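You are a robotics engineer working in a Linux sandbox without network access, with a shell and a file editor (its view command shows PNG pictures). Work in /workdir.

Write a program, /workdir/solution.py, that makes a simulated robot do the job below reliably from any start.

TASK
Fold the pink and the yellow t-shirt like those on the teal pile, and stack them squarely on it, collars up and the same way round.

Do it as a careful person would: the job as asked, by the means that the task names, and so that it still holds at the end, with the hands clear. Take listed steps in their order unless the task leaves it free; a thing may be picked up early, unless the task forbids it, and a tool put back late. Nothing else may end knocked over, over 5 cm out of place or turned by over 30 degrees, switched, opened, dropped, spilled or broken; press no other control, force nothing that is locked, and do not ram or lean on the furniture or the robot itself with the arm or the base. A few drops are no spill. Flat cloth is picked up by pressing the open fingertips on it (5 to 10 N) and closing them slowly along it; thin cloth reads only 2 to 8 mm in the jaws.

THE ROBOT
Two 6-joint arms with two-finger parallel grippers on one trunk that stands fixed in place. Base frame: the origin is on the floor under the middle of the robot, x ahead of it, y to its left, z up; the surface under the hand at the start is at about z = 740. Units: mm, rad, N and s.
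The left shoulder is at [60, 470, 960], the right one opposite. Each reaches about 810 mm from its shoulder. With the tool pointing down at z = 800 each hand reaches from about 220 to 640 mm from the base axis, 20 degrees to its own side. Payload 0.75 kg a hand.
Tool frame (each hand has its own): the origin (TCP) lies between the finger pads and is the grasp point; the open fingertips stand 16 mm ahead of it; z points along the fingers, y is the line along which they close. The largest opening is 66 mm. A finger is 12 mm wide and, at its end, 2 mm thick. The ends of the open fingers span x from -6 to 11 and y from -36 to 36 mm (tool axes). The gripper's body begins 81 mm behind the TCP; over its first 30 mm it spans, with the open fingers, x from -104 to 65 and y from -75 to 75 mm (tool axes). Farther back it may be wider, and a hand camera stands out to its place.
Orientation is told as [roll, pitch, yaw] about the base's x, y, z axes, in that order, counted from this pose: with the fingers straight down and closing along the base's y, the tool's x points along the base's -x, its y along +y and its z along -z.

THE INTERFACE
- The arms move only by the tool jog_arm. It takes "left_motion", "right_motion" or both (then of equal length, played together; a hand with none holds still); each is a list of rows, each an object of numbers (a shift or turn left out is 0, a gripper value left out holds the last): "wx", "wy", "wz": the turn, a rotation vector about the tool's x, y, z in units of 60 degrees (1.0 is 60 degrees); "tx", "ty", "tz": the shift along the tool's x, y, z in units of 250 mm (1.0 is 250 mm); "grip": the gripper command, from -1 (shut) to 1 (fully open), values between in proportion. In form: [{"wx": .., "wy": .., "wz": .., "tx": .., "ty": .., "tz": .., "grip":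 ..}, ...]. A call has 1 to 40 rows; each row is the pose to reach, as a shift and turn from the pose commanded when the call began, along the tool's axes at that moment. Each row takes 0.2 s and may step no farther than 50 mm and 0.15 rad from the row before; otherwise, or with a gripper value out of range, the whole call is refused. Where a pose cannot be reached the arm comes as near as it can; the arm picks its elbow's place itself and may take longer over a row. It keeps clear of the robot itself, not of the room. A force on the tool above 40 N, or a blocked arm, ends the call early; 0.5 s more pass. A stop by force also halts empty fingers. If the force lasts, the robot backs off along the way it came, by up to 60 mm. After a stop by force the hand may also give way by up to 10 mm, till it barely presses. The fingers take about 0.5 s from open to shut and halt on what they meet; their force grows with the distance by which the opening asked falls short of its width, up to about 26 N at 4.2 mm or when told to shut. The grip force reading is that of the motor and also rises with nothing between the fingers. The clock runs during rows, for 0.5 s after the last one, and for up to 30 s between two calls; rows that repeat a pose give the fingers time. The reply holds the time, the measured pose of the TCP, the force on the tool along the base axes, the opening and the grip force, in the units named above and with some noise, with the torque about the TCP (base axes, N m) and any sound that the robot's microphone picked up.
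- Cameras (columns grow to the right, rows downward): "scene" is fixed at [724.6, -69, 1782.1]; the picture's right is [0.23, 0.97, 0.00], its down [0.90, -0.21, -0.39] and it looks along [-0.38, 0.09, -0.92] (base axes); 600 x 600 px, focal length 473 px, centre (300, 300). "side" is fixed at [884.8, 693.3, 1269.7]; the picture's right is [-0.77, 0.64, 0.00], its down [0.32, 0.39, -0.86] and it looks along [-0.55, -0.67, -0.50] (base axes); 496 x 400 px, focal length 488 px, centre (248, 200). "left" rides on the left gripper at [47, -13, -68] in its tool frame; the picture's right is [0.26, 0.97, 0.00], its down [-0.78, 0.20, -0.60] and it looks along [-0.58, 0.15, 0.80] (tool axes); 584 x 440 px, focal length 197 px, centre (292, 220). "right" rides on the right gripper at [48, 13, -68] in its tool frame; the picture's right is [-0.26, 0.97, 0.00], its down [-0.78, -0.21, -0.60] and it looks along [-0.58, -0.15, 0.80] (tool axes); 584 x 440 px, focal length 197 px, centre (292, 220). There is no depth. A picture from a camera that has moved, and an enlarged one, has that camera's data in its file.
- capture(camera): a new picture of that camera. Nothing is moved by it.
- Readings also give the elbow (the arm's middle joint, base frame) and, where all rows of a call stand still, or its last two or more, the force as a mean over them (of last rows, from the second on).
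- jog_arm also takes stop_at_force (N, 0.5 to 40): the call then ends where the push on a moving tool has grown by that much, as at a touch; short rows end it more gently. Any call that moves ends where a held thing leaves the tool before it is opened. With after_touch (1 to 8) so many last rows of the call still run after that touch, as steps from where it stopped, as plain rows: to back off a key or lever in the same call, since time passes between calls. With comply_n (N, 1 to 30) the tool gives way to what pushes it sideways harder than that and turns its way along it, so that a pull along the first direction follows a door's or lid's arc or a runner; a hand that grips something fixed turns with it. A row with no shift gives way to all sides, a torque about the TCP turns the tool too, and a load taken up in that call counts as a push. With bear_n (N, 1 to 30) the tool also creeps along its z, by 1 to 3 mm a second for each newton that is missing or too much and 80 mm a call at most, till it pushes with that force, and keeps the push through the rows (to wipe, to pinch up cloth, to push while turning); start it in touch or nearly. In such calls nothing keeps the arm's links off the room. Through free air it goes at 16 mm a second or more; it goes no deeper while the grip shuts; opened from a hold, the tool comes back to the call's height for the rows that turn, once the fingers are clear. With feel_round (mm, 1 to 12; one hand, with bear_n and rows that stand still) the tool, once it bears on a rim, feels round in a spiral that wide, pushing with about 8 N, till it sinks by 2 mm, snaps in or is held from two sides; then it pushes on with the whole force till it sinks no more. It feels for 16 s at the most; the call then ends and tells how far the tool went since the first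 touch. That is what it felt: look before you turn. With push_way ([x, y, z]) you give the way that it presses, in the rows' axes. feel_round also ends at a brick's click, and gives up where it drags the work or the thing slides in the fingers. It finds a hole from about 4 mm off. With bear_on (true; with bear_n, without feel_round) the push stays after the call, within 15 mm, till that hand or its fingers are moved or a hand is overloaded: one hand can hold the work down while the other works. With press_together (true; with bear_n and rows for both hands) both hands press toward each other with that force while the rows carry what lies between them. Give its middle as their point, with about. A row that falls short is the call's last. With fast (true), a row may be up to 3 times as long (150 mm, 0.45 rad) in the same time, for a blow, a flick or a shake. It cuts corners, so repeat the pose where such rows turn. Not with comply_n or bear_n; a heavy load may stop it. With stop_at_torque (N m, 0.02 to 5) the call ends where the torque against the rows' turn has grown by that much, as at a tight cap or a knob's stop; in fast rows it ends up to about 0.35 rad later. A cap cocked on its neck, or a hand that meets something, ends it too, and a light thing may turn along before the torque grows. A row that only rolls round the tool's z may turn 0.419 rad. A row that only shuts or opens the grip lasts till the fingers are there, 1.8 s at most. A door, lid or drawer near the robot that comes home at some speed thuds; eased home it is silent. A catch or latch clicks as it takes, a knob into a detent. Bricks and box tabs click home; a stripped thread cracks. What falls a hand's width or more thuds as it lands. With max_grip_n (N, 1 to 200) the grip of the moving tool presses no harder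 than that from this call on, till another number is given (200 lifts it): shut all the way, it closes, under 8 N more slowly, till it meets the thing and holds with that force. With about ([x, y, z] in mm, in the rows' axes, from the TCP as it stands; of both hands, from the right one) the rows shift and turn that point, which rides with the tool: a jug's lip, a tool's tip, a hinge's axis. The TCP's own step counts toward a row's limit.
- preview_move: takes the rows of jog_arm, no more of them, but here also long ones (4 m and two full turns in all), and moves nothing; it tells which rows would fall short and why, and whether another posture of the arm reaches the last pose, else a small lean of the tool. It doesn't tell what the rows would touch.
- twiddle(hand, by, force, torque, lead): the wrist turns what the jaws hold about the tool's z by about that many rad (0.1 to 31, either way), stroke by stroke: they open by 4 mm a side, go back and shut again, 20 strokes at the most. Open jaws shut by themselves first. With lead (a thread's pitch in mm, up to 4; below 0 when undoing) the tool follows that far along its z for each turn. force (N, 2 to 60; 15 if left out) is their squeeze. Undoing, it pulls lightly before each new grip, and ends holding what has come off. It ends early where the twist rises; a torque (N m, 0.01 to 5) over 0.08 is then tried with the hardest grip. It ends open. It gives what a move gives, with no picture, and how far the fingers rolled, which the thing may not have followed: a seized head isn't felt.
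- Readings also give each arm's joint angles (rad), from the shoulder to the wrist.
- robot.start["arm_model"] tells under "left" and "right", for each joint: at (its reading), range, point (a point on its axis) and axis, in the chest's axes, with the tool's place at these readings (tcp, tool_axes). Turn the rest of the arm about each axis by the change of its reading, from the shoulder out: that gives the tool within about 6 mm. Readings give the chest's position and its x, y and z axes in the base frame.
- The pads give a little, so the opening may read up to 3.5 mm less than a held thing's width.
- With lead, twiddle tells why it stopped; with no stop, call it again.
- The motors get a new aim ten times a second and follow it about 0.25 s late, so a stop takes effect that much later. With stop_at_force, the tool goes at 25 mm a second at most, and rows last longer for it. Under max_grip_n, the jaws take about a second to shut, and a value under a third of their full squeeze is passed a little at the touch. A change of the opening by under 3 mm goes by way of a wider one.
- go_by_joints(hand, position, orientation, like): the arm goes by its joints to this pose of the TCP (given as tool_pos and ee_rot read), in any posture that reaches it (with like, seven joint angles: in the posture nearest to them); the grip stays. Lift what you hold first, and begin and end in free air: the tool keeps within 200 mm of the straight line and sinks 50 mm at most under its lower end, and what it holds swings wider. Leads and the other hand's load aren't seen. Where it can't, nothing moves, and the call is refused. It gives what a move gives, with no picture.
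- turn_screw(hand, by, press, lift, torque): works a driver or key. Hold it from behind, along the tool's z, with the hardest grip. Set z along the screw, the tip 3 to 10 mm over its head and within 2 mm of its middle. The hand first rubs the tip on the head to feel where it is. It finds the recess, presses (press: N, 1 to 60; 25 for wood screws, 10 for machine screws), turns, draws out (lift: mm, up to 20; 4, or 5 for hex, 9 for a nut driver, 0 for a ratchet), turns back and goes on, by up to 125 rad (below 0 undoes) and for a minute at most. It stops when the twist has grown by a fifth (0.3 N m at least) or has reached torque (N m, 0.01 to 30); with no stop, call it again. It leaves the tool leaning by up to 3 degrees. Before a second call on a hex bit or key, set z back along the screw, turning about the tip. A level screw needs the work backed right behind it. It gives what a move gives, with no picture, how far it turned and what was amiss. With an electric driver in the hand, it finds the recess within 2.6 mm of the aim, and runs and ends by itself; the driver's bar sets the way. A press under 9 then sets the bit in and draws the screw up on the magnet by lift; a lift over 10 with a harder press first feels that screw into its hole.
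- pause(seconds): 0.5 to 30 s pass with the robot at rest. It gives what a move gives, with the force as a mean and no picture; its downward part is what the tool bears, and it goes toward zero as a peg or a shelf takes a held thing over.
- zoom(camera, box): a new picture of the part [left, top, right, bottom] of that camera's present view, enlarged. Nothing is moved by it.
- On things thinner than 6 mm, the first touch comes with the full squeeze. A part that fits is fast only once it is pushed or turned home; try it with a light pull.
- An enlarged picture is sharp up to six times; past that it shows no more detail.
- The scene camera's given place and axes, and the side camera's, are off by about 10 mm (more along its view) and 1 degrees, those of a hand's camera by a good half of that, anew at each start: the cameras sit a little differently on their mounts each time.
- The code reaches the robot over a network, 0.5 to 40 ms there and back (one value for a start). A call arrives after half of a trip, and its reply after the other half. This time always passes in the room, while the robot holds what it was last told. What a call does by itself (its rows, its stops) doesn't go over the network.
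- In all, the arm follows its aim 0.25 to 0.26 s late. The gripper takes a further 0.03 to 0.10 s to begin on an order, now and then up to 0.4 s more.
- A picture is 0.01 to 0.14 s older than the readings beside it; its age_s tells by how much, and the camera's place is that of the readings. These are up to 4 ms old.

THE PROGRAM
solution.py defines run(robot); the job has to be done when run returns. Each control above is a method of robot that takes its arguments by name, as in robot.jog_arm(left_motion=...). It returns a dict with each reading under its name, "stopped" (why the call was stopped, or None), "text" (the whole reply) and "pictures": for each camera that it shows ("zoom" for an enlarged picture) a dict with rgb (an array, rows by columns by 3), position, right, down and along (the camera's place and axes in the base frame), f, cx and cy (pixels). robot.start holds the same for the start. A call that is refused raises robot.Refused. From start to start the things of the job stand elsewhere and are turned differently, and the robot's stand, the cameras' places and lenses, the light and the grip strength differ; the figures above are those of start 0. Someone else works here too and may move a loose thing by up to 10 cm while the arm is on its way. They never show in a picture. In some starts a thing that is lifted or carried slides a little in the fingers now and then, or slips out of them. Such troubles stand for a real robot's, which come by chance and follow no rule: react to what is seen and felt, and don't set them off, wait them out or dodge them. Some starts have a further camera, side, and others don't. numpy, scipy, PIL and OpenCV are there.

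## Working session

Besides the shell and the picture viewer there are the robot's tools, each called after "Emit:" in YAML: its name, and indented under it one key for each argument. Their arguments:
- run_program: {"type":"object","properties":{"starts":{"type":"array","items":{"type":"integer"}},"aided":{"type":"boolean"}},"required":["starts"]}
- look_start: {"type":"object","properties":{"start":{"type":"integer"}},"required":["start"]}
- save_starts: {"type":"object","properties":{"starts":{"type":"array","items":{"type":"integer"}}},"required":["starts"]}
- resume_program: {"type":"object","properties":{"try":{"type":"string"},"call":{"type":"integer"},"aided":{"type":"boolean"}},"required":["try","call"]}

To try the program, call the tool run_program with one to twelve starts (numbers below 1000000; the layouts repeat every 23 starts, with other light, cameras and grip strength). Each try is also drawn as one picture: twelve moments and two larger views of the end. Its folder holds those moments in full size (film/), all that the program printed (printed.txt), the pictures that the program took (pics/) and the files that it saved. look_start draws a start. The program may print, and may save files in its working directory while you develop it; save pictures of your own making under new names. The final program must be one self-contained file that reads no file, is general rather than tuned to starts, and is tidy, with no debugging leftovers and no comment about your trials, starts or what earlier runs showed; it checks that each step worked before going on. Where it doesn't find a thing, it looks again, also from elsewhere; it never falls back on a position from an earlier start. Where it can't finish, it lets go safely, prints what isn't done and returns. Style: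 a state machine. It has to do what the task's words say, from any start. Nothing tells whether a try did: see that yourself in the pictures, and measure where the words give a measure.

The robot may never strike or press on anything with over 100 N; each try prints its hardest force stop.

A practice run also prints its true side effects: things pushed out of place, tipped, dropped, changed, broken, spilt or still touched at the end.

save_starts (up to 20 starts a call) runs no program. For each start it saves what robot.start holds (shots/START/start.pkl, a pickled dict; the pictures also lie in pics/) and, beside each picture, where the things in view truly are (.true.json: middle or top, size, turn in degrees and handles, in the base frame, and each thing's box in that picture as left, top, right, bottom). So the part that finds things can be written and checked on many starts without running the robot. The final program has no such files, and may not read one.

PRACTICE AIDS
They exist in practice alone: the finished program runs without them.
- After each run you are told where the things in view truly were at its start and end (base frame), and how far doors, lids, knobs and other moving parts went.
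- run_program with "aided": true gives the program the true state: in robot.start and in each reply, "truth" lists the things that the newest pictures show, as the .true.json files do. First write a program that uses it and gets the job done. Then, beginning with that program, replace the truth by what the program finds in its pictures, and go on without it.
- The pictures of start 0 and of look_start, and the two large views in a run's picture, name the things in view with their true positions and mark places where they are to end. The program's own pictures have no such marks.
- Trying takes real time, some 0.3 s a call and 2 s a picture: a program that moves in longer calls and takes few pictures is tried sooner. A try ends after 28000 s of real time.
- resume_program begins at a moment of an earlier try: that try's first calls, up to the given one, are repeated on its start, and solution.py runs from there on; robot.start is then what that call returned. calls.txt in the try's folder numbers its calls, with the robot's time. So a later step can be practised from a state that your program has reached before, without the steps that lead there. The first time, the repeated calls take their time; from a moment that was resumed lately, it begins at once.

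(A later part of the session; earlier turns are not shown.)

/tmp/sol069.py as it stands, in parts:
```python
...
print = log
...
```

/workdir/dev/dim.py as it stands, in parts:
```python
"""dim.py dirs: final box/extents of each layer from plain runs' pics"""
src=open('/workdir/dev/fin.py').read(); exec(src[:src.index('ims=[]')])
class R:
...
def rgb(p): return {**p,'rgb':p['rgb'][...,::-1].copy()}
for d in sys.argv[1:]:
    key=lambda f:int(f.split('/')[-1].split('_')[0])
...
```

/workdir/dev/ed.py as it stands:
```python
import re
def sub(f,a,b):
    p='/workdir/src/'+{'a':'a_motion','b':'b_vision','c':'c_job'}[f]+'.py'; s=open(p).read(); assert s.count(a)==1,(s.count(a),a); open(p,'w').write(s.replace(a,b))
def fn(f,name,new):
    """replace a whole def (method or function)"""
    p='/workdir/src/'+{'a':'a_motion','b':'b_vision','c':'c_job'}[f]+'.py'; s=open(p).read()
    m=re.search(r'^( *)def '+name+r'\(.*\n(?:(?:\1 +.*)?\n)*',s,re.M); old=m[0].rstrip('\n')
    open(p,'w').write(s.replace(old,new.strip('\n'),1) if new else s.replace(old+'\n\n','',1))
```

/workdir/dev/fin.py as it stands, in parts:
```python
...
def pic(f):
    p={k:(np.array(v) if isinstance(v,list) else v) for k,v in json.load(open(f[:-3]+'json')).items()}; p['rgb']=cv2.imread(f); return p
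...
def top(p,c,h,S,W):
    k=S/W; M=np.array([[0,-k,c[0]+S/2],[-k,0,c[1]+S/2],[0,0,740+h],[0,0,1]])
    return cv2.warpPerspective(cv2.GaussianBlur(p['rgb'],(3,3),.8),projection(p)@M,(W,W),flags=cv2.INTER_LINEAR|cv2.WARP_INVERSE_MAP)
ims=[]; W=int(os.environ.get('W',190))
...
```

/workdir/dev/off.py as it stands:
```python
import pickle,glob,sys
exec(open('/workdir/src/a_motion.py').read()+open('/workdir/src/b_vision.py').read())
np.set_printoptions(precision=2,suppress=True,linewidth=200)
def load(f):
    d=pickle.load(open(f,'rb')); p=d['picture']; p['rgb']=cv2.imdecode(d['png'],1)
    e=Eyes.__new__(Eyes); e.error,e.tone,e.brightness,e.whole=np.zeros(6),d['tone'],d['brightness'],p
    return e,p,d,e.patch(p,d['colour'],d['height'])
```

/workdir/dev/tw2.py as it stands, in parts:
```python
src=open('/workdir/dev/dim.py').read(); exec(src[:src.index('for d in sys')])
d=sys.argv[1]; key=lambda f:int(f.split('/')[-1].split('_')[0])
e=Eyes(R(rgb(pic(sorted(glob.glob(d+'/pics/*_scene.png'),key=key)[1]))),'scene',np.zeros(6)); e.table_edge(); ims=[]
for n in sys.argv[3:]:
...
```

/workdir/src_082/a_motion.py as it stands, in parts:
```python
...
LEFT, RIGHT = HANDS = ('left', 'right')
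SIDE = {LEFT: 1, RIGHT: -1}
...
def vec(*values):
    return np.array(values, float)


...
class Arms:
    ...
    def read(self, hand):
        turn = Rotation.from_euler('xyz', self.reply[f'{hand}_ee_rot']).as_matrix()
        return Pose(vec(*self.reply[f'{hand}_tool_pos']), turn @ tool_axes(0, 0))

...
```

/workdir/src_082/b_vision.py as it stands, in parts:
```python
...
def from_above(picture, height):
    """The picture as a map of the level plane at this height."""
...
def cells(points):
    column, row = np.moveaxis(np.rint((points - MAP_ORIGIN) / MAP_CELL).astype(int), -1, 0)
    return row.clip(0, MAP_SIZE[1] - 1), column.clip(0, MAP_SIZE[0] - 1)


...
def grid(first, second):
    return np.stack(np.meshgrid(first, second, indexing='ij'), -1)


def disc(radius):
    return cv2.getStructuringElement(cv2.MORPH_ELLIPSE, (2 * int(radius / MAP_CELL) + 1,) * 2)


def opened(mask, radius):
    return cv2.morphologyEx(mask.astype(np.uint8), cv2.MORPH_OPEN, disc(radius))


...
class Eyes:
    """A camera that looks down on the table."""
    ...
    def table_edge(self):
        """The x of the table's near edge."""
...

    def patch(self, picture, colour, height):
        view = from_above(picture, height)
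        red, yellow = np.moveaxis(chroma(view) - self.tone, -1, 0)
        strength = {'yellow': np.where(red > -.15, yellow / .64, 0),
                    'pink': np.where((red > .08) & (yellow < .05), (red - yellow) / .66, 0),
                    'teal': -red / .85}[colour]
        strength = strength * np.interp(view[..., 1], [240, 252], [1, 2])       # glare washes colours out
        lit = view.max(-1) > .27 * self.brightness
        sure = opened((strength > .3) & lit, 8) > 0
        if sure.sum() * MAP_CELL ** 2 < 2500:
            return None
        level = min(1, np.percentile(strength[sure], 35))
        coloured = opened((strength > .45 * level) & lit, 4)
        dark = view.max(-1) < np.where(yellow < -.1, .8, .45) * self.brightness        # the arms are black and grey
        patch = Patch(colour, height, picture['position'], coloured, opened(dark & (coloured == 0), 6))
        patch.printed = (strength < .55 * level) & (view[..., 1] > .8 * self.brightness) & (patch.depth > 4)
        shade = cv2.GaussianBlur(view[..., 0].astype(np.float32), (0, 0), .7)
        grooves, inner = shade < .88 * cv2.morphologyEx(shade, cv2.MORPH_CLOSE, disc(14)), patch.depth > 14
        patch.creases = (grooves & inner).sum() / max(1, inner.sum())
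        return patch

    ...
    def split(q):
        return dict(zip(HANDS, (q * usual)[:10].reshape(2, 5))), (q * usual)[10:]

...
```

Emit:
run_program:
  starts: [256,257,259,261,263,264,266,268,269,271,274,275]

```text
start 256: the program ran to its end; ended at 500 s after 397 calls; force stops 0; side effects: none; picture: runs/082_start256/film.png
truly, at the start (base frame, mm): pink t-shirt middle [630.0, 354.0, 766.0], its own corners (two of the hem, then the upper outer ends) [[646.0, 345.0, 741.0], [621.0, 407.0, 741.0], [605.0, 446.0, 745.0], [684.0, 271.0, 741.0]], the middle of its top edge [647.0, 468.0, 741.0], 24% lying open; yellow t-shirt middle [550.0, -397.0, 766.0], its own corners (two of the hem, then the upper outer ends) [[535.0, -386.0, 741.0], [551.0, -451.0, 741.0], [561.0, -492.0, 745.0], [508.0, -307.0, 741.0]], the middle of its top edge [517.0, -507.0, 741.0], 24% lying open
truly, at the end (base frame, mm): pink t-shirt middle [817.0, -387.0, 813.0], its own corners (two of the hem, then the upper outer ends) [[918.0, -350.0, 809.0], [915.0, -439.0, 810.0], [808.0, -341.0, 821.0], [851.0, -340.0, 810.0]], the middle of its top edge [903.0, -409.0, 812.0], 24% lying open; yellow t-shirt middle [822.0, -394.0, 791.0], its own corners (two of the hem, then the upper outer ends) [[932.0, -358.0, 783.0], [924.0, -480.0, 798.0], [851.0, -491.0, 797.0], [816.0, -418.0, 799.0]], the middle of its top edge [925.0, -378.0, 790.0], 28% lying open

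start 257: the program ran to its end; ended at 544 s after 423 calls; force stops 1, the hardest at 40 N; side effects: none; picture: runs/082_start257/film.png
truly, at the start (base frame, mm): pink t-shirt middle [646.0, 426.0, 766.0], its own corners (two of the hem, then the upper outer ends) [[665.0, 424.0, 741.0], [617.0, 470.0, 741.0], [586.0, 499.0, 745.0], [730.0, 373.0, 741.0]], the middle of its top edge [614.0, 536.0, 741.0], 24% lying open; yellow t-shirt middle [554.0, -267.0, 766.0], its own corners (two of the hem, then the upper outer ends) [[540.0, -256.0, 741.0], [553.0, -321.0, 741.0], [562.0, -362.0, 745.0], [515.0, -176.0, 741.0]], the middle of its top edge [518.0, -376.0, 741.0], 24% lying open
truly, at the end (base frame, mm): pink t-shirt middle [829.0, -343.0, 814.0], its own corners (two of the hem, then the upper outer ends) [[929.0, -314.0, 810.0], [929.0, -375.0, 812.0], [827.0, -305.0, 821.0], [852.0, -269.0, 818.0]], the middle of its top edge [930.0, -350.0, 813.0], 24% lying open; yellow t-shirt middle [833.0, -337.0, 792.0], its own corners (two of the hem, then the upper outer ends) [[943.0, -289.0, 789.0], [937.0, -357.0, 797.0], [874.0, -434.0, 788.0], [811.0, -345.0, 803.0]], the middle of its top edge [931.0, -316.0, 787.0], 25% lying open

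start 259: the program ran to its end; ended at 439 s after 366 calls; force stops 0; side effects: none; picture: runs/082_start259/film.png
truly, at the start (base frame, mm): pink t-shirt middle [359.0, 367.0, 766.0], its own corners (two of the hem, then the upper outer ends) [[377.0, 361.0, 741.0], [343.0, 418.0, 741.0], [320.0, 454.0, 745.0], [426.0, 294.0, 741.0]], the middle of its top edge [358.0, 482.0, 741.0], 24% lying open; yellow t-shirt middle [315.0, -416.0, 766.0], its own corners (two of the hem, then the upper outer ends) [[298.0, -408.0, 741.0], [325.0, -469.0, 741.0], [342.0, -507.0, 745.0], [258.0, -335.0, 741.0]], the middle of its top edge [301.0, -530.0, 741.0], 24% lying open
truly, at the end (base frame, mm): pink t-shirt middle [574.0, -441.0, 815.0], its own corners (two of the hem, then the upper outer ends) [[673.0, -417.0, 800.0], [664.0, -479.0, 802.0], [561.0, -408.0, 816.0], [609.0, -467.0, 810.0]], the middle of its top edge [671.0, -418.0, 808.0], 25% lying open; yellow t-shirt middle [569.0, -428.0, 793.0], its own corners (two of the hem, then the upper outer ends) [[661.0, -390.0, 796.0], [668.0, -467.0, 783.0], [586.0, -390.0, 795.0], [602.0, -451.0, 787.0]], the middle of its top edge [675.0, -423.0, 784.0], 25% lying open
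spread: a move ended early: stopped in row 3 (right hand): the held thing left the tool; the commanded pose is now the measured one

start 261: the program ran to its end; ended at 460 s after 376 calls; force stops 0; side effects: none; picture: runs/082_start261/film.png
truly, at the start (base frame, mm): pink t-shirt middle [318.0, 405.0, 766.0], its own corners (two of the hem, then the upper outer ends) [[334.0, 394.0, 741.0], [314.0, 458.0, 741.0], [301.0, 498.0, 745.0], [366.0, 318.0, 741.0]], the middle of its top edge [344.0, 517.0, 741.0], 24% lying open; yellow t-shirt middle [283.0, -391.0, 766.0], its own corners (two of the hem, then the upper outer ends) [[271.0, -377.0, 741.0], [271.0, -444.0, 741.0], [271.0, -486.0, 745.0], [264.0, -294.0, 741.0]], the middle of its top edge [224.0, -490.0, 741.0], 24% lying open; laundry basket middle [670.0, 550.0, 775.0], turned -85.0 degrees
truly, at the end (base frame, mm): pink t-shirt middle [530.0, -390.0, 816.0], its own corners (two of the hem, then the upper outer ends) [[644.0, -376.0, 802.0], [628.0, -425.0, 809.0], [514.0, -338.0, 818.0], [566.0, -374.0, 818.0]], the middle of its top edge [623.0, -383.0, 814.0], 24% lying open; yellow t-shirt middle [534.0, -383.0, 793.0], its own corners (two of the hem, then the upper outer ends) [[626.0, -366.0, 787.0], [618.0, -418.0, 796.0], [583.0, -379.0, 793.0], [548.0, -432.0, 798.0]], the middle of its top edge [643.0, -372.0, 783.0], 25% lying open

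start 263: the program ran to its end; ended at 460 s after 378 calls; force stops 0; side effects: none; picture: runs/082_start263/film.png
truly, at the start (base frame, mm): pink t-shirt middle [416.0, 226.0, 766.0], its own corners (two of the hem, then the upper outer ends) [[432.0, 215.0, 741.0], [412.0, 279.0, 741.0], [399.0, 319.0, 745.0], [464.0, 139.0, 741.0]], the middle of its top edge [442.0, 338.0, 741.0], 24% lying open; yellow t-shirt middle [324.0, -514.0, 766.0], its own corners (two of the hem, then the upper outer ends) [[308.0, -504.0, 741.0], [330.0, -567.0, 741.0], [344.0, -607.0, 745.0], [274.0, -428.0, 741.0]], the middle of its top edge [302.0, -627.0, 741.0], 24% lying open
truly, at the end (base frame, mm): pink t-shirt middle [590.0, -548.0, 818.0], its own corners (two of the hem, then the upper outer ends) [[661.0, -492.0, 813.0], [682.0, -608.0, 796.0], [576.0, -498.0, 822.0], [618.0, -543.0, 816.0]], the middle of its top edge [699.0, -537.0, 816.0], 26% lying open; yellow t-shirt middle [598.0, -555.0, 794.0], its own corners (two of the hem, then the upper outer ends) [[701.0, -548.0, 784.0], [691.0, -548.0, 803.0], [621.0, -562.0, 786.0], [615.0, -561.0, 803.0]], the middle of its top edge [687.0, -534.0, 810.0], 21% lying open
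trail: the fingers did not catch the cloth

start 264: the program ran to its end; ended at 536 s after 434 calls; force stops 0; side effects: none; picture: runs/082_start264/film.png
truly, at the start (base frame, mm): pink t-shirt middle [418.0, 424.0, 766.0], its own corners (two of the hem, then the upper outer ends) [[437.0, 421.0, 741.0], [392.0, 470.0, 741.0], [363.0, 501.0, 745.0], [498.0, 366.0, 741.0]], the middle of its top edge [394.0, 536.0, 741.0], 24% lying open; yellow t-shirt middle [383.0, -321.0, 766.0], its own corners (two of the hem, then the upper outer ends) [[366.0, -312.0, 741.0], [392.0, -374.0, 741.0], [409.0, -412.0, 745.0], [328.0, -239.0, 741.0]], the middle of its top edge [368.0, -435.0, 741.0], 24% lying open; laundry basket middle [770.0, 550.0, 775.0], turned -85.0 degrees
truly, at the end (base frame, mm): pink t-shirt middle [632.0, -391.0, 814.0], its own corners (two of the hem, then the upper outer ends) [[729.0, -384.0, 798.0], [734.0, -441.0, 801.0], [625.0, -343.0, 807.0], [649.0, -379.0, 811.0]], the middle of its top edge [734.0, -368.0, 798.0], 25% lying open; yellow t-shirt middle [629.0, -387.0, 792.0], its own corners (two of the hem, then the upper outer ends) [[709.0, -349.0, 788.0], [717.0, -427.0, 788.0], [678.0, -384.0, 787.0], [635.0, -439.0, 800.0]], the middle of its top edge [746.0, -386.0, 783.0], 29% lying open

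start 266: the program ran to its end; ended at 479 s after 398 calls; force stops 1, the hardest at 40 N; side effects: none; picture: runs/082_start266/film.png
truly, at the start (base frame, mm): pink t-shirt middle [426.0, 336.0, 766.0], its own corners (two of the hem, then the upper outer ends) [[444.0, 334.0, 741.0], [398.0, 382.0, 741.0], [368.0, 412.0, 745.0], [507.0, 280.0, 741.0]], the middle of its top edge [399.0, 448.0, 741.0], 24% lying open; yellow t-shirt middle [392.0, -418.0, 766.0], its own corners (two of the hem, then the upper outer ends) [[379.0, -404.0, 741.0], [383.0, -471.0, 741.0], [385.0, -513.0, 745.0], [368.0, -322.0, 741.0]], the middle of its top edge [339.0, -520.0, 741.0], 24% lying open
truly, at the end (base frame, mm): pink t-shirt middle [622.0, -391.0, 817.0], its own corners (two of the hem, then the upper outer ends) [[727.0, -388.0, 805.0], [709.0, -431.0, 806.0], [612.0, -334.0, 819.0], [654.0, -378.0, 819.0]], the middle of its top edge [722.0, -388.0, 813.0], 24% lying open; yellow t-shirt middle [618.0, -388.0, 793.0], its own corners (two of the hem, then the upper outer ends) [[723.0, -349.0, 792.0], [731.0, -377.0, 791.0], [609.0, -390.0, 790.0], [623.0, -437.0, 795.0]], the middle of its top edge [717.0, -412.0, 802.0], 26% lying open
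spread: a move ended early: stopped in row 3 (right hand): the held thing left the tool; the commanded pose is now the measured one

start 268: the program ran to its end; ended at 466 s after 377 calls; force stops 0; side effects: none; picture: runs/082_start268/film.png
truly, at the start (base frame, mm): pink t-shirt middle [441.0, 371.0, 766.0], its own corners (two of the hem, then the upper outer ends) [[460.0, 367.0, 741.0], [418.0, 420.0, 741.0], [392.0, 452.0, 745.0], [516.0, 307.0, 741.0]], the middle of its top edge [426.0, 485.0, 741.0], 24% lying open; yellow t-shirt middle [434.0, -359.0, 766.0], its own corners (two of the hem, then the upper outer ends) [[421.0, -346.0, 741.0], [427.0, -412.0, 741.0], [432.0, -454.0, 745.0], [406.0, -264.0, 741.0]], the middle of its top edge [386.0, -463.0, 741.0], 24% lying open
truly, at the end (base frame, mm): pink t-shirt middle [674.0, -455.0, 815.0], its own corners (two of the hem, then the upper outer ends) [[777.0, -431.0, 811.0], [767.0, -504.0, 820.0], [675.0, -414.0, 812.0], [714.0, -464.0, 817.0]], the middle of its top edge [774.0, -457.0, 817.0], 25% lying open; yellow t-shirt middle [674.0, -454.0, 793.0], its own corners (two of the hem, then the upper outer ends) [[764.0, -442.0, 792.0], [757.0, -473.0, 795.0], [717.0, -448.0, 790.0], [686.0, -512.0, 797.0]], the middle of its top edge [788.0, -439.0, 783.0], 24% lying open

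start 269: the program ran to its end; ended at 458 s after 376 calls; force stops 0; side effects: none; picture: runs/082_start269/film.png
truly, at the start (base frame, mm): pink t-shirt middle [376.0, 415.0, 766.0], its own corners (two of the hem, then the upper outer ends) [[394.0, 409.0, 741.0], [358.0, 466.0, 741.0], [335.0, 501.0, 745.0], [443.0, 343.0, 741.0]], the middle of its top edge [373.0, 530.0, 741.0], 24% lying open; yellow t-shirt middle [312.0, -302.0, 766.0], its own corners (two of the hem, then the upper outer ends) [[295.0, -292.0, 741.0], [319.0, -355.0, 741.0], [334.0, -394.0, 745.0], [260.0, -217.0, 741.0]], the middle of its top edge [292.0, -415.0, 741.0], 24% lying open
truly, at the end (base frame, mm): pink t-shirt middle [568.0, -336.0, 814.0], its own corners (two of the hem, then the upper outer ends) [[667.0, -288.0, 805.0], [660.0, -387.0, 795.0], [559.0, -306.0, 810.0], [585.0, -331.0, 806.0]], the middle of its top edge [672.0, -321.0, 808.0], 23% lying open; yellow t-shirt middle [567.0, -346.0, 791.0], its own corners (two of the hem, then the upper outer ends) [[667.0, -305.0, 790.0], [658.0, -439.0, 790.0], [629.0, -338.0, 787.0], [564.0, -394.0, 793.0]], the middle of its top edge [683.0, -345.0, 783.0], 29% lying open

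start 271: the program ran to its end; ended at 502 s after 404 calls; force stops 0; side effects: none; picture: runs/082_start271/film.png
truly, at the start (base frame, mm): pink t-shirt middle [619.0, 335.0, 766.0], its own corners (two of the hem, then the upper outer ends) [[636.0, 329.0, 741.0], [601.0, 386.0, 741.0], [578.0, 421.0, 745.0], [686.0, 263.0, 741.0]], the middle of its top edge [615.0, 450.0, 741.0], 24% lying open; yellow t-shirt middle [529.0, -388.0, 766.0], its own corners (two of the hem, then the upper outer ends) [[517.0, -374.0, 741.0], [517.0, -440.0, 741.0], [517.0, -483.0, 745.0], [510.0, -291.0, 741.0]], the middle of its top edge [470.0, -487.0, 741.0], 24% lying open
truly, at the end (base frame, mm): pink t-shirt middle [775.0, -440.0, 816.0], its own corners (two of the hem, then the upper outer ends) [[886.0, -404.0, 809.0], [856.0, -509.0, 808.0], [770.0, -410.0, 815.0], [802.0, -402.0, 815.0]], the middle of its top edge [869.0, -461.0, 801.0], 24% lying open; yellow t-shirt middle [769.0, -448.0, 792.0], its own corners (two of the hem, then the upper outer ends) [[879.0, -401.0, 786.0], [850.0, -508.0, 789.0], [791.0, -488.0, 791.0], [767.0, -483.0, 798.0]], the middle of its top edge [876.0, -459.0, 786.0], 26% lying open

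start 274: the program ran to its end; ended at 429 s after 338 calls; force stops 0; side effects: none; picture: runs/082_start274/film.png
truly, at the start (base frame, mm): pink t-shirt middle [535.0, 285.0, 766.0], its own corners (two of the hem, then the upper outer ends) [[553.0, 280.0, 741.0], [516.0, 335.0, 741.0], [492.0, 370.0, 745.0], [606.0, 216.0, 741.0]], the middle of its top edge [528.0, 400.0, 741.0], 24% lying open; yellow t-shirt middle [479.0, -517.0, 766.0], its own corners (two of the hem, then the upper outer ends) [[467.0, -503.0, 741.0], [467.0, -570.0, 741.0], [467.0, -612.0, 745.0], [460.0, -420.0, 741.0]], the middle of its top edge [420.0, -616.0, 741.0], 24% lying open
truly, at the end (base frame, mm): pink t-shirt middle [720.0, -483.0, 817.0], its own corners (two of the hem, then the upper outer ends) [[829.0, -457.0, 807.0], [817.0, -481.0, 807.0], [706.0, -449.0, 816.0], [754.0, -480.0, 813.0]], the middle of its top edge [816.0, -495.0, 828.0], 24% lying open; yellow t-shirt middle [726.0, -482.0, 793.0], its own corners (two of the hem, then the upper outer ends) [[817.0, -476.0, 784.0], [820.0, -532.0, 786.0], [756.0, -507.0, 794.0], [744.0, -510.0, 800.0]], the middle of its top edge [831.0, -487.0, 781.0], 24% lying open

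start 275: the program ran to its end; ended at 1559 s after 1249 calls; force stops 18, the hardest at 60 N; side effects: shirt basket was pushed out of place; picture: runs/082_start275/film.png
truly, at the start (base frame, mm): pink t-shirt middle [327.0, 230.0, 766.0], its own corners (two of the hem, then the upper outer ends) [[346.0, 229.0, 741.0], [297.0, 274.0, 741.0], [266.0, 302.0, 745.0], [412.0, 178.0, 741.0]], the middle of its top edge [295.0, 340.0, 741.0], 24% lying open; yellow t-shirt middle [286.0, -540.0, 766.0], its own corners (two of the hem, then the upper outer ends) [[272.0, -527.0, 741.0], [278.0, -593.0, 741.0], [283.0, -635.0, 745.0], [258.0, -445.0, 741.0]], the middle of its top edge [236.0, -644.0, 741.0], 24% lying open
truly, at the end (base frame, mm): pink t-shirt middle [381.0, 521.0, 749.0], its own corners (two of the hem, then the upper outer ends) [[293.0, 555.0, 746.0], [282.0, 491.0, 744.0], [380.0, 571.0, 745.0], [359.0, 495.0, 753.0]], the middle of its top edge [275.0, 512.0, 742.0], 26% lying open; yellow t-shirt middle [407.0, 0.0, 747.0], its own corners (two of the hem, then the upper outer ends) [[497.0, -208.0, 742.0], [319.0, -207.0, 748.0], [382.0, 140.0, 748.0], [616.0, 58.0, 745.0]], the middle of its top edge [395.0, 189.0, 742.0], 75% lying open; laundry basket middle [296.0, 499.0, 786.0], turned -89.0 degrees; folded teal t-shirt middle [550.0, -604.0, 771.0], turned -98.0 degrees; folded teal t-shirt middle [563.0, -619.0, 750.0], turned -100.0 degrees
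scoop: a move ended early: stopped in row 3 (left hand): the force on the tool passed its limit at 56 N (the readings are from after the stop); the commanded pose is now the measured one
scoop: a move ended early: stopped in row 3 (left hand): the force on the tool passed its limit at 46 N (the readings are from after the stop); the commanded pose is now the measured one
scoop: a move ended early: stopped in row 3 (left hand): the force on the tool passed its limit at 55 N (the readings are from after the stop); the commanded pose is now the measured one
scoop: a move ended early: stopped in row 3 (left hand): the force on the tool passed its limit at 54 N (the readings are from after the stop); the commanded pose is now the measured one
trail: the fingers did not catch the cloth
spread: a move ended early: stopped in row 6 (left hand): the held thing left the tool; the commanded pose is now the measured one
scoop: a move ended early: stopped in row 3 (left hand): the force on the tool passed its limit at 54 N (the readings are from after the stop); the commanded pose is now the measured one
scoop: a move ended early: stopped in row 3 (left hand): the force on the tool passed its limit at 58 N (the readings are from after the stop); the commanded pose is now the measured one
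scoop: a move ended early: stopped in row 3 (left hand): the force on the tool passed its limit at 53 N (the readings are from after the stop); the commanded pose is now the measured one
trail: the trailing end is out of reach
trail: the trailing end is out of reach
trail: the trailing end is out of reach
scoop: a move ended early: stopped in row 3 (left hand): the force on the tool passed its limit at 59 N (the readings are from after the stop); the commanded pose is now the measured one
scoop: a move ended early: stopped in row 3 (left hand): the force on the tool passed its limit at 60 N (the readings are from after the stop); the commanded pose is now the measured one
not done: the pink shirt is not stacked
not done: the yellow shirt is not folded and stacked
```

```bash
cd /workdir; python3 dev/dim.py $(ls -d runs/082* | grep -v 275); python3 dev/fin.py $(ls -d runs/082* | grep -v 275); ls runs/082_start275/pics | grep -c png; ls shots | head -30
```

```text
256 edge422 | y 195x195 off7,1 a4 x[-105,118] y[-102,106] pr9 | p 198x173 off-5,7 a-0 x[-109,114] y[-84,96] pr5
257 edge454 | y 189x165 off5,12 a11 x[-109,116] y[-88,105] pr3 | p 196x170 off-3,-0 a5 x[-105,109] y[-100,87] pr-6
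259 edge178 | y 202x167 off0,1 a4 x[-106,114] y[-90,89] pr-1 | p 193x183 off-0,-6 a7 x[-102,105] y[-106,99] pr1
261 edge222 | y 204x170 off-2,4 a4 x[-108,113] y[-89,94] pr0 | p 188x178 off-1,-8 a-1 x[-105,99] y[-101,84] pr-0
263 edge196 | y 190x150 off8,3 a9 x[-96,117] y[-97,77] pr-11 | p 205x182 off-1,0 a5 x[-110,115] y[-99,94] pr-13
264 edge244 | y 208x191 off-3,3 a6 x[-113,117] y[-102,101] pr1 | p 192x181 off-5,-8 a2 x[-103,101] y[-105,89] pr-6
266 edge228 | y 189x180 off3,-1 a5 x[-109,103] y[-101,95] pr-14 | p 195x175 off-2,-10 a1 x[-104,105] y[-101,81] pr-9
268 edge296 | y 208x165 off-5,-0 a5 x[-116,117] y[-98,85] pr-11 | p 207x186 off-11,-5 a1 x[-116,100] y[-103,90] pr-4
269 edge208 | y 212x190 off0,-16 a-2 x[-109,118] y[-115,83] pr-12 | p 193x170 off-2,-5 a2 x[-104,105] y[-93,84] pr-7
271 edge382 | y 197x181 off1,-7 a2 x[-102,114] y[-101,88] pr17 | p 192x176 off5,5 a1 x[-96,115] y[-87,96] pr-6
274 edge364 | y 201x168 off5,-1 a4 x[-101,121] y[-96,88] pr-9 | p 188x182 off-3,-2 a4 x[-105,99] y[-104,96] pr-4
472
0
1
10
11
12
13
14
15
16
17
18
19
2
20
21
22
23
24
3
4
46
5
6
7
8
9
```

View /workdir/view/t.png

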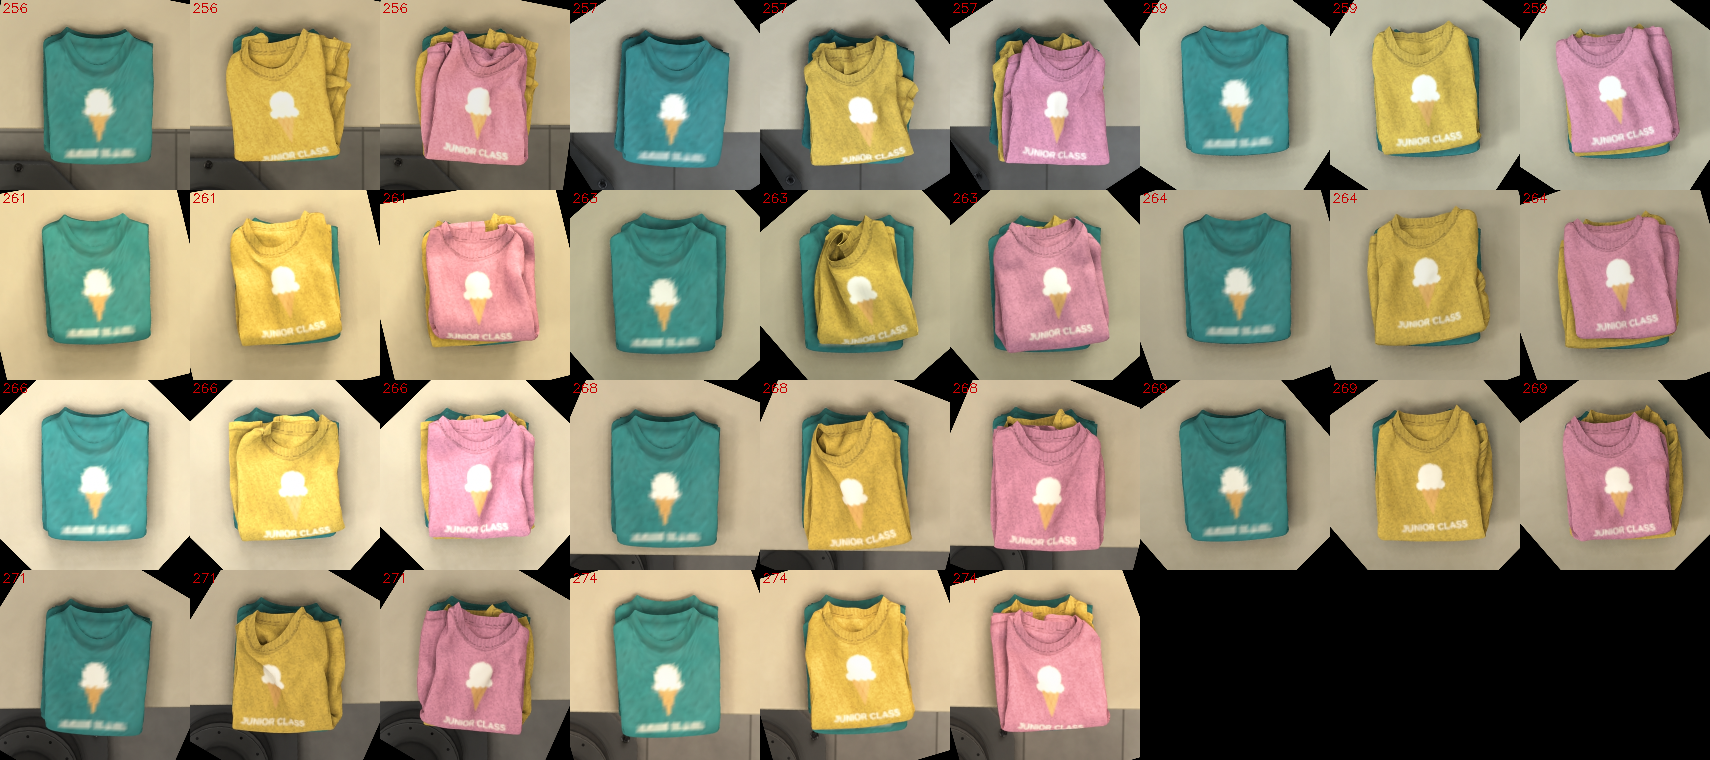

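View /workdir/runs/082_start275/film.png

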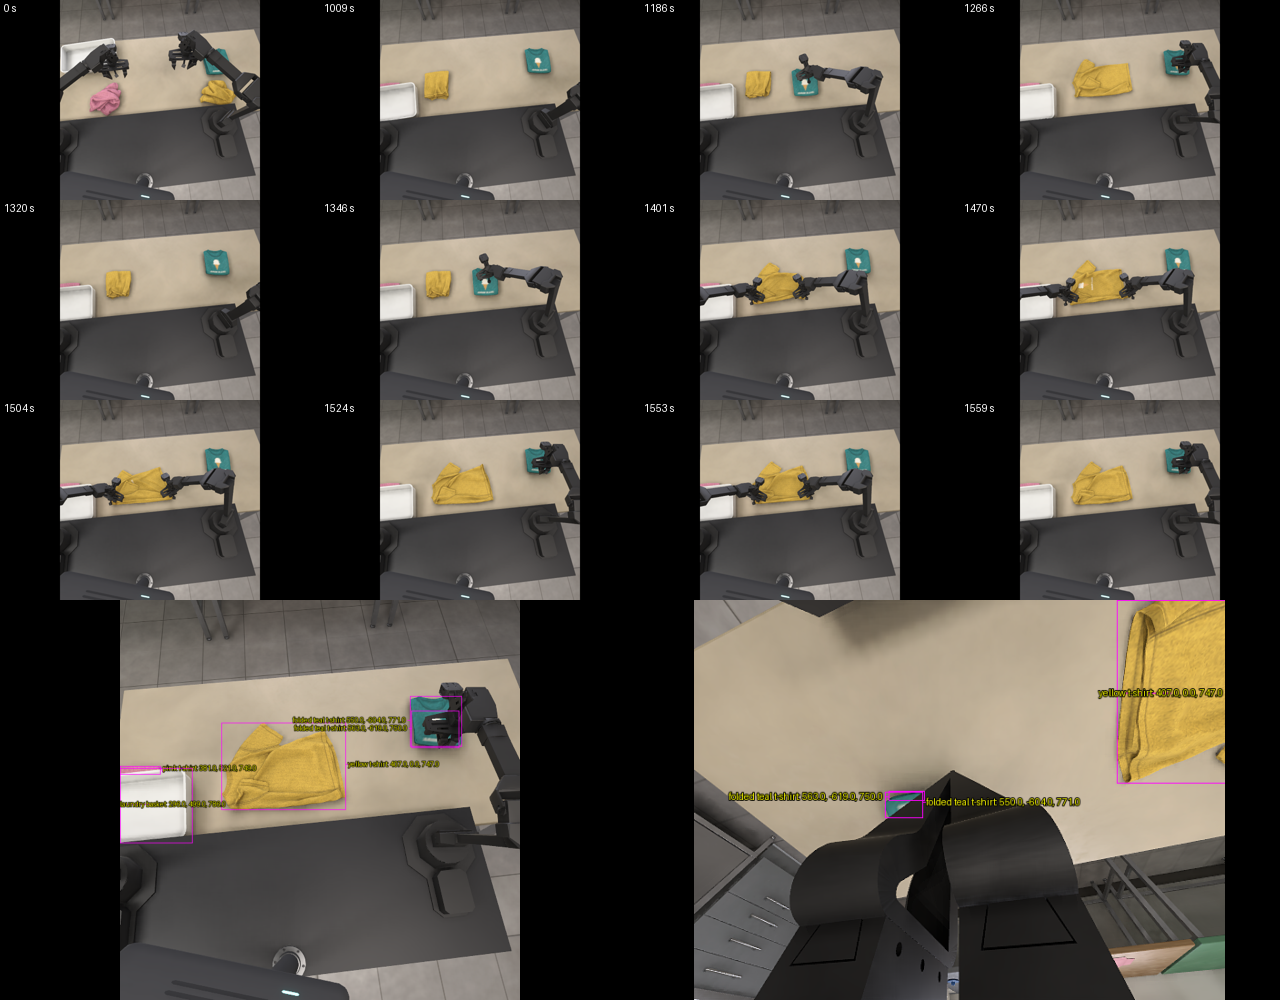

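```bash
cd /workdir; cat > dev/bk.py <<'E'
src=open('/workdir/dev/fin.py').read(); exec(src[:src.index('ims=[]')])
d=sys.argv[1]; a,b=map(int,sys.argv[2:4]); key=lambda f:int(f.split('/')[-1].split('_')[0]); ims=[]
for f in sorted(glob.glob(d+'/pics/*_scene.png'),key=key):
    if a<=key(f)<=b:
        im=top(pic(f),(480,350),20,800,220); cv2.putText(im,str(key(f)),(2,12),0,.45,(0,0,220),1); ims.append(im)
ims+=[ims[0]*0]*(-len(ims)%7)
cv2.imwrite('view/t.png',np.vstack([np.hstack(ims[i:i+7]) for i in range(0,len(ims),7)]))
E
python3 dev/bk.py runs/082_start275 150 205; python3 - <<'E'
import json,glob
for s in range(23):
    out={}
    for f in glob.glob(f'/workdir/shots/{s}/pics/*.true.json'):
        T=json.load(open(f)); T=T.get('things',T) if isinstance(T,dict) else T
        for t in T:
            if 'basket' in t['name']: out={k:v for k,v in t.items() if k not in('name','box')}
    print(s,out)
E
```

```text
0 {}
1 {}
2 {}
3 {}
4 {}
5 {}
6 {}
7 {}
8 {'centre': [670.0, 550.0, 775.0], 'size': [390.0, 230.0, 70.0], 'yaw': -85.0, 'tilt': 0, 'foot_top_z': [740.0, 810.0]}
9 {}
10 {}
11 {'centre': [770.0, 550.0, 775.0], 'size': [390.0, 230.0, 70.0], 'yaw': -85.0, 'tilt': 0, 'foot_top_z': [740.0, 810.0]}
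12 {}
13 {}
14 {}
15 {}
16 {}
17 {}
18 {}
19 {}
20 {}
21 {}
22 {}
```

View /workdir/view/t.png

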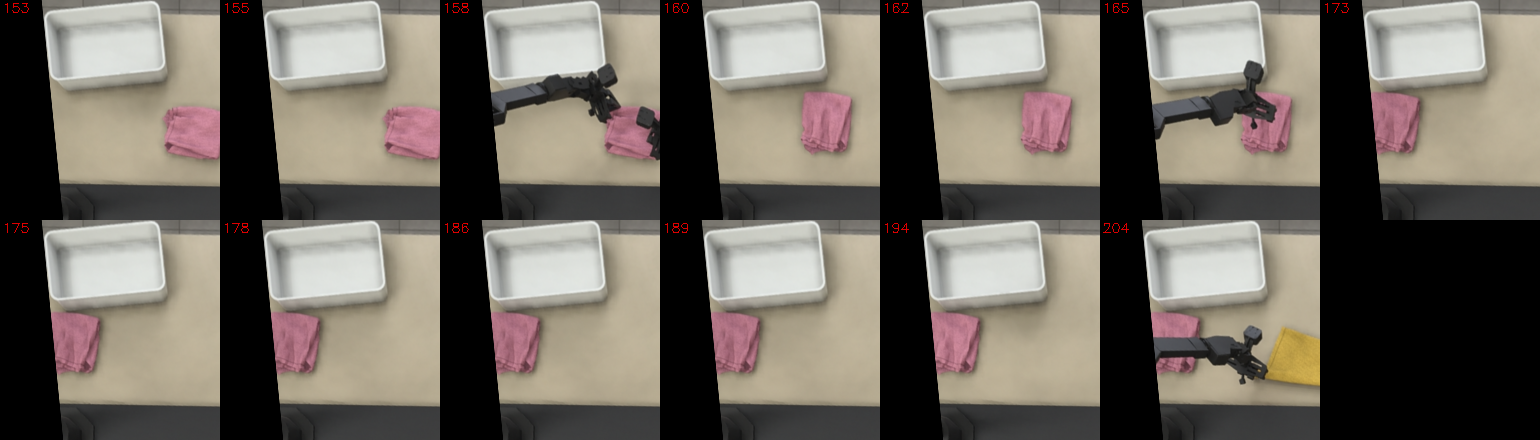

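```bash
cd /workdir; cat > dev/bk2.py <<'E'
src=open('/workdir/dev/fin.py').read(); exec(src[:src.index('ims=[]')])
d=sys.argv[1]; key=lambda f:int(f.split('/')[-1].split('_')[0]); o=[]
for f in sorted(glob.glob(d+'/pics/*_scene.png'),key=key):
    im=top(pic(f),(690,480),20,150,20).reshape(-1,3).mean(0); o.append(f'{key(f)}:{im[0]/im[2]:.2f}')
print(*o[30:100])
E
python3 dev/bk2.py runs/082_start275
```

```text
173:0.99 175:0.99 178:0.99 186:0.99 189:0.99 194:0.99 204:1.00 213:0.99 217:0.99 229:0.81 239:0.81 243:0.81 246:0.81 251:0.81 255:0.81 258:0.81 262:0.81 267:0.81 270:0.81 275:0.81 277:0.81 280:0.81 283:0.81 288:0.81 297:0.81 299:0.81 302:0.81 304:0.81 307:0.81 310:0.81 319:0.81 321:0.81 323:0.81 325:0.81 328:0.81 332:0.81 334:0.81 339:0.81 343:0.81 345:0.81 350:0.81 354:0.81 356:0.81 361:0.81 368:0.81 371:0.81 380:0.81 383:0.81 391:0.81 393:0.81 396:0.81 400:0.81 408:0.81 418:0.81 422:0.81 427:0.81 431:0.81 441:0.81 454:0.81 463:0.81 467:0.81 470:0.81 474:0.81 479:0.81 482:0.83 487:0.81 489:0.81 492:0.81 495:0.87 500:0.81
```

```bash
cd /workdir; sed -i 's/(480,350),20,800,220/(480,150),20,1100,400/; s/%7/%4/; s/i+7/i+4/; s/len(ims),7/len(ims),4/' dev/bk.py; python3 dev/bk.py runs/082_start275 204 229; sed -n 204,231p runs/082_start275/calls.txt | tr '\n' ';'; ls runs/082_start275/pics | grep -E '^(21|22)' | grep png | tr '\n' ' '
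```

```text
204 247.0 s jog_arm;205 248.2 s jog_arm;206 249.3 s jog_arm;207 250.4 s jog_arm;208 255.5 s jog_arm;209 255.5 s capture;210 255.6 s zoom;211 257.5 s jog_arm;212 258.7 s jog_arm;213 260.0 s jog_arm;214 262.0 s jog_arm;215 263.3 s jog_arm;216 264.4 s jog_arm;217 269.7 s jog_arm;218 269.7 s capture;219 269.8 s zoom;220 272.2 s jog_arm;221 273.4 s jog_arm;222 273.4 s capture;223 273.5 s zoom;224 275.5 s jog_arm;225 275.6 s capture;226 277.5 s jog_arm;227 279.4 s jog_arm;228 280.6 s jog_arm;229 285.6 s jog_arm;230 285.6 s capture;231 285.7 s zoom;213_scene.png 214_zoom.png 217_scene.png 218_zoom.png 229_scene.png 
```

View /workdir/view/t.png

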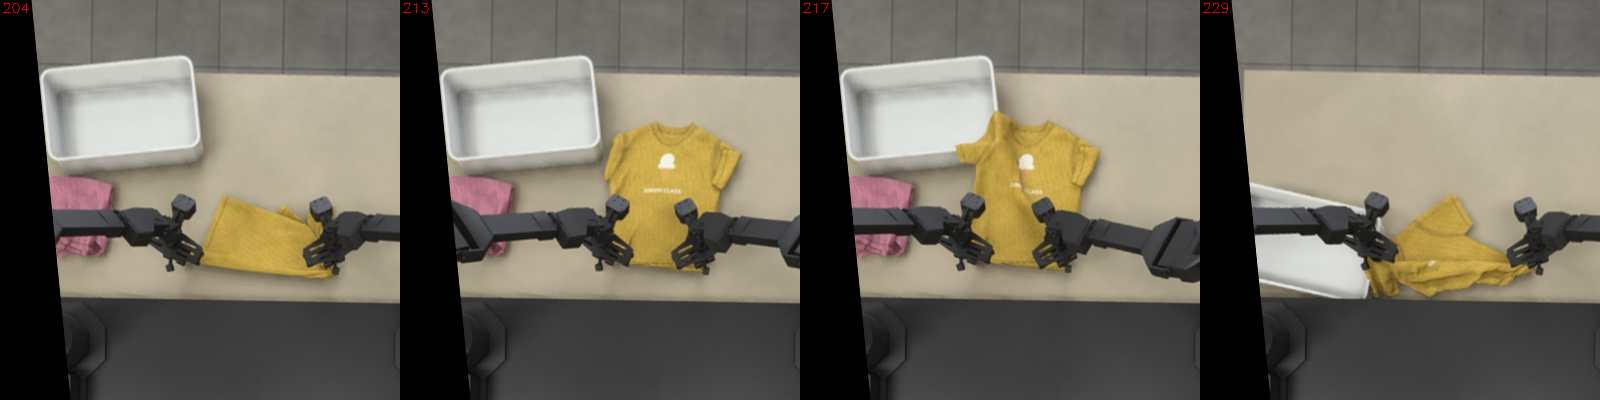

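```bash
cd /workdir; cat > dev/bk3.py <<'E'
src=open('/workdir/dev/fin.py').read(); exec(src[:src.index('ims=[]')])
key=lambda f:int(f.split('/')[-1].split('_')[0]); D={}; ims=[]
for d in sorted(glob.glob('runs/0[678]*')):
    fs=sorted(glob.glob(d+'/pics/*_scene.png'),key=key)
    if len(fs)>40 and key(fs[1])<6: D[int(d.split('start')[-1])%23]=fs[1]
for l in sorted(D):
    im=top(pic(D[l]),(550,0),20,1200,240)[30:210].copy(); cv2.putText(im,str(l),(2,12),0,.45,(0,0,220),1)
    cv2.line(im,(120,0),(120,180),(255,0,0)); ims.append(im)
ims+=[ims[0]*0]*(-len(ims)%6)
cv2.imwrite('view/t.png',np.vstack([np.hstack(ims[i:i+6]) for i in range(0,len(ims),6)]))
E
python3 dev/bk3.py
```

```text
(no output)
```

View /workdir/view/t.png

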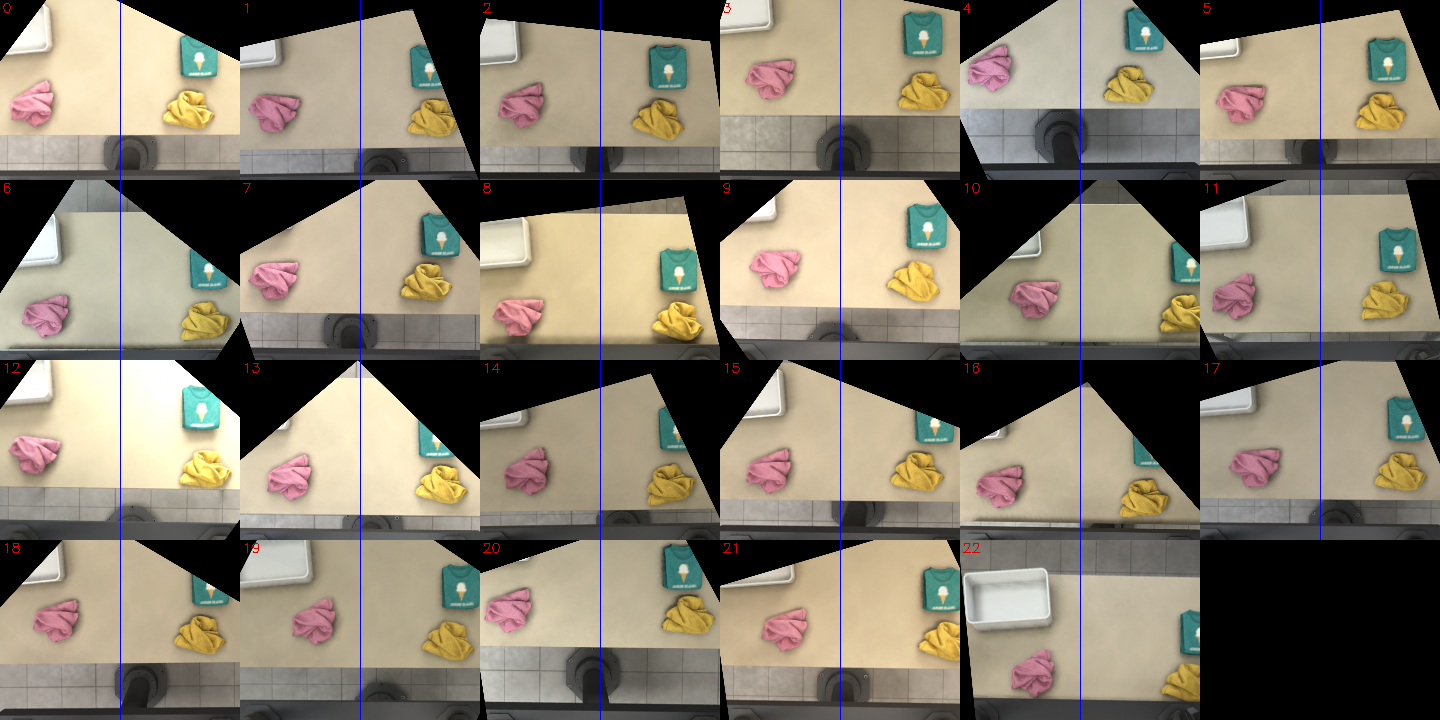

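```bash
cd /workdir; python3 - <<'E'
exec(open('dev/ed.py').read())
sub('b','''    def patch(self, picture, colour, height):''','''    def obstacle(self, hand, edge, heaps):
        """How far out, and how far to this hand's side, the bare table ends at what stands behind the heaps."""
        points = grid(np.arange(edge + 240, edge + 540, 2), SIDE[hand] * np.arange(100, 560, 2))
        clear = np.all([heap.depth[cells(points)] < -40 for heap in heaps], axis=0)
        corners = []
        for height in 0, 55:        # it stands only where it shows at both heights
            shade = cv2.GaussianBlur(from_above(self.whole, height)[..., 0], (0, 0), 1.2)
            high, low = cv2.dilate(shade, disc(6)), cv2.erode(shade, disc(6))
            outlined = opened((low < .86 * high) & (cv2.erode(shade, disc(22)) > 0), 3)
            found = np.abs(points[clear & (outlined[cells(points)] > 0)])
            corners.append(found.min(0) + 6 if len(found) > 100 else vec(np.inf, np.inf))
        return np.max(corners, axis=0)

    def patch(self, picture, colour, height):''')
E
cat > dev/ob.py <<'E'
src=open('/workdir/dev/dim.py').read(); exec(src[:src.index('for d in sys')])
key=lambda f:int(f.split('/')[-1].split('_')[0]); D={}; seen=set()
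for d in sorted(glob.glob('runs/0[5678]*')):
    fs=sorted(glob.glob(d+'/pics/*_scene.png'),key=key); n=int(d.split('start')[-1])
    if len(fs)>20 and key(fs[1])<6 and n not in seen and int(d[5:8])>56:
        e=Eyes(R(rgb(pic(fs[1]))),'scene',np.zeros(6)); edge=e.table_edge(); H=[e.patch(e.whole,c,4) for c in('pink','yellow')]
        if None in H or H[0].area>50000 or H[0].middle[1]<150: continue
        seen.add(n); D.setdefault(n%23,[]).append([n,edge,*e.obstacle(LEFT,edge,H),*e.obstacle(RIGHT,edge,H)])
for l in sorted(D):
    a=np.array(D[l]); print(l,len(a),*[f'{k}{a[:,i+1].min():.0f}-{a[:,i+1].max():.0f}' for i,k in enumerate(('e','Lx','y','Rx','y'))])
E
time python3 dev/ob.py; for d in runs/069* runs/071* runs/074*; do grep STATE $d/log.txt | awk -v d=$d '$2=="spread"&&p=="spread"{printf "%s:%s(%s) ", substr(d,15),$4,$8} {p=$2}'; done
```

```text
0 4 e322-348 Lx732-766 y338-358 Rx606-638 y278-294
1 4 e258-308 Lx660-734 y380-394 Rx552-590 y238-246
2 4 e262-296 Lx680-inf y378-inf Rx546-588 y234-268
3 8 e422-450 Lx842-inf y312-inf Rx714-736 y272-318
4 8 e426-454 Lx842-inf y366-inf Rx706-736 y210-270
5 4 e264-304 Lx682-710 y366-388 Rx552-584 y232-256
6 6 e176-210 Lx574-inf y248-inf Rx440-484 y310-388
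7 5 e318-346 Lx710-inf y324-inf Rx608-640 y276-298
8 5 e206-226 Lx544-576 y314-352 Rx452-472 y286-300
9 5 e320-364 Lx734-788 y304-350 Rx606-652 y282-328
10 5 e196-224 Lx598-622 y172-204 Rx468-484 y436-454
11 4 e218-256 Lx630-inf y328-inf Rx512-544 y290-304
12 5 e320-362 Lx730-776 y314-346 Rx596-644 y278-320
13 5 e218-244 Lx608-656 y332-350 Rx492-524 y286-298
14 4 e222-258 Lx624-668 y336-356 Rx516-546 y284-298
15 4 e276-296 Lx676-712 y266-310 Rx552-580 y320-368
16 5 e200-216 Lx584-inf y356-inf Rx460-492 y236-260
17 3 e286-304 Lx704-724 y306-316 Rx570-592 y320-330
18 7 e374-410 Lx776-inf y272-inf Rx654-700 y326-350
19 5 e334-362 Lx734-inf y230-inf Rx624-652 y368-402
20 7 e420-468 Lx824-inf y314-inf Rx708-764 y268-308
21 5 e342-364 Lx752-770 y210-248 Rx626-638 y386-428
22 4 e214-222 Lx538-566 y144-164 Rx460-468 y468-494
170:312(306) 179:79(473) 181:80(481) 187:203(459) 188:79(481) 190:197(312) 190:311(312) 200:257(319) 200:331(438) 202:79(463) 202:199(464) 210:227(463) 223:258(296) 223:262(296) 225:77(376) 225:89(271) 225:114(484) 227:82(443) 228:177(373) 228:196(495) 233:79(433) 234:81(426) 
real	0m22.352s
user	0m24.234s
sys	0m1.007s
```

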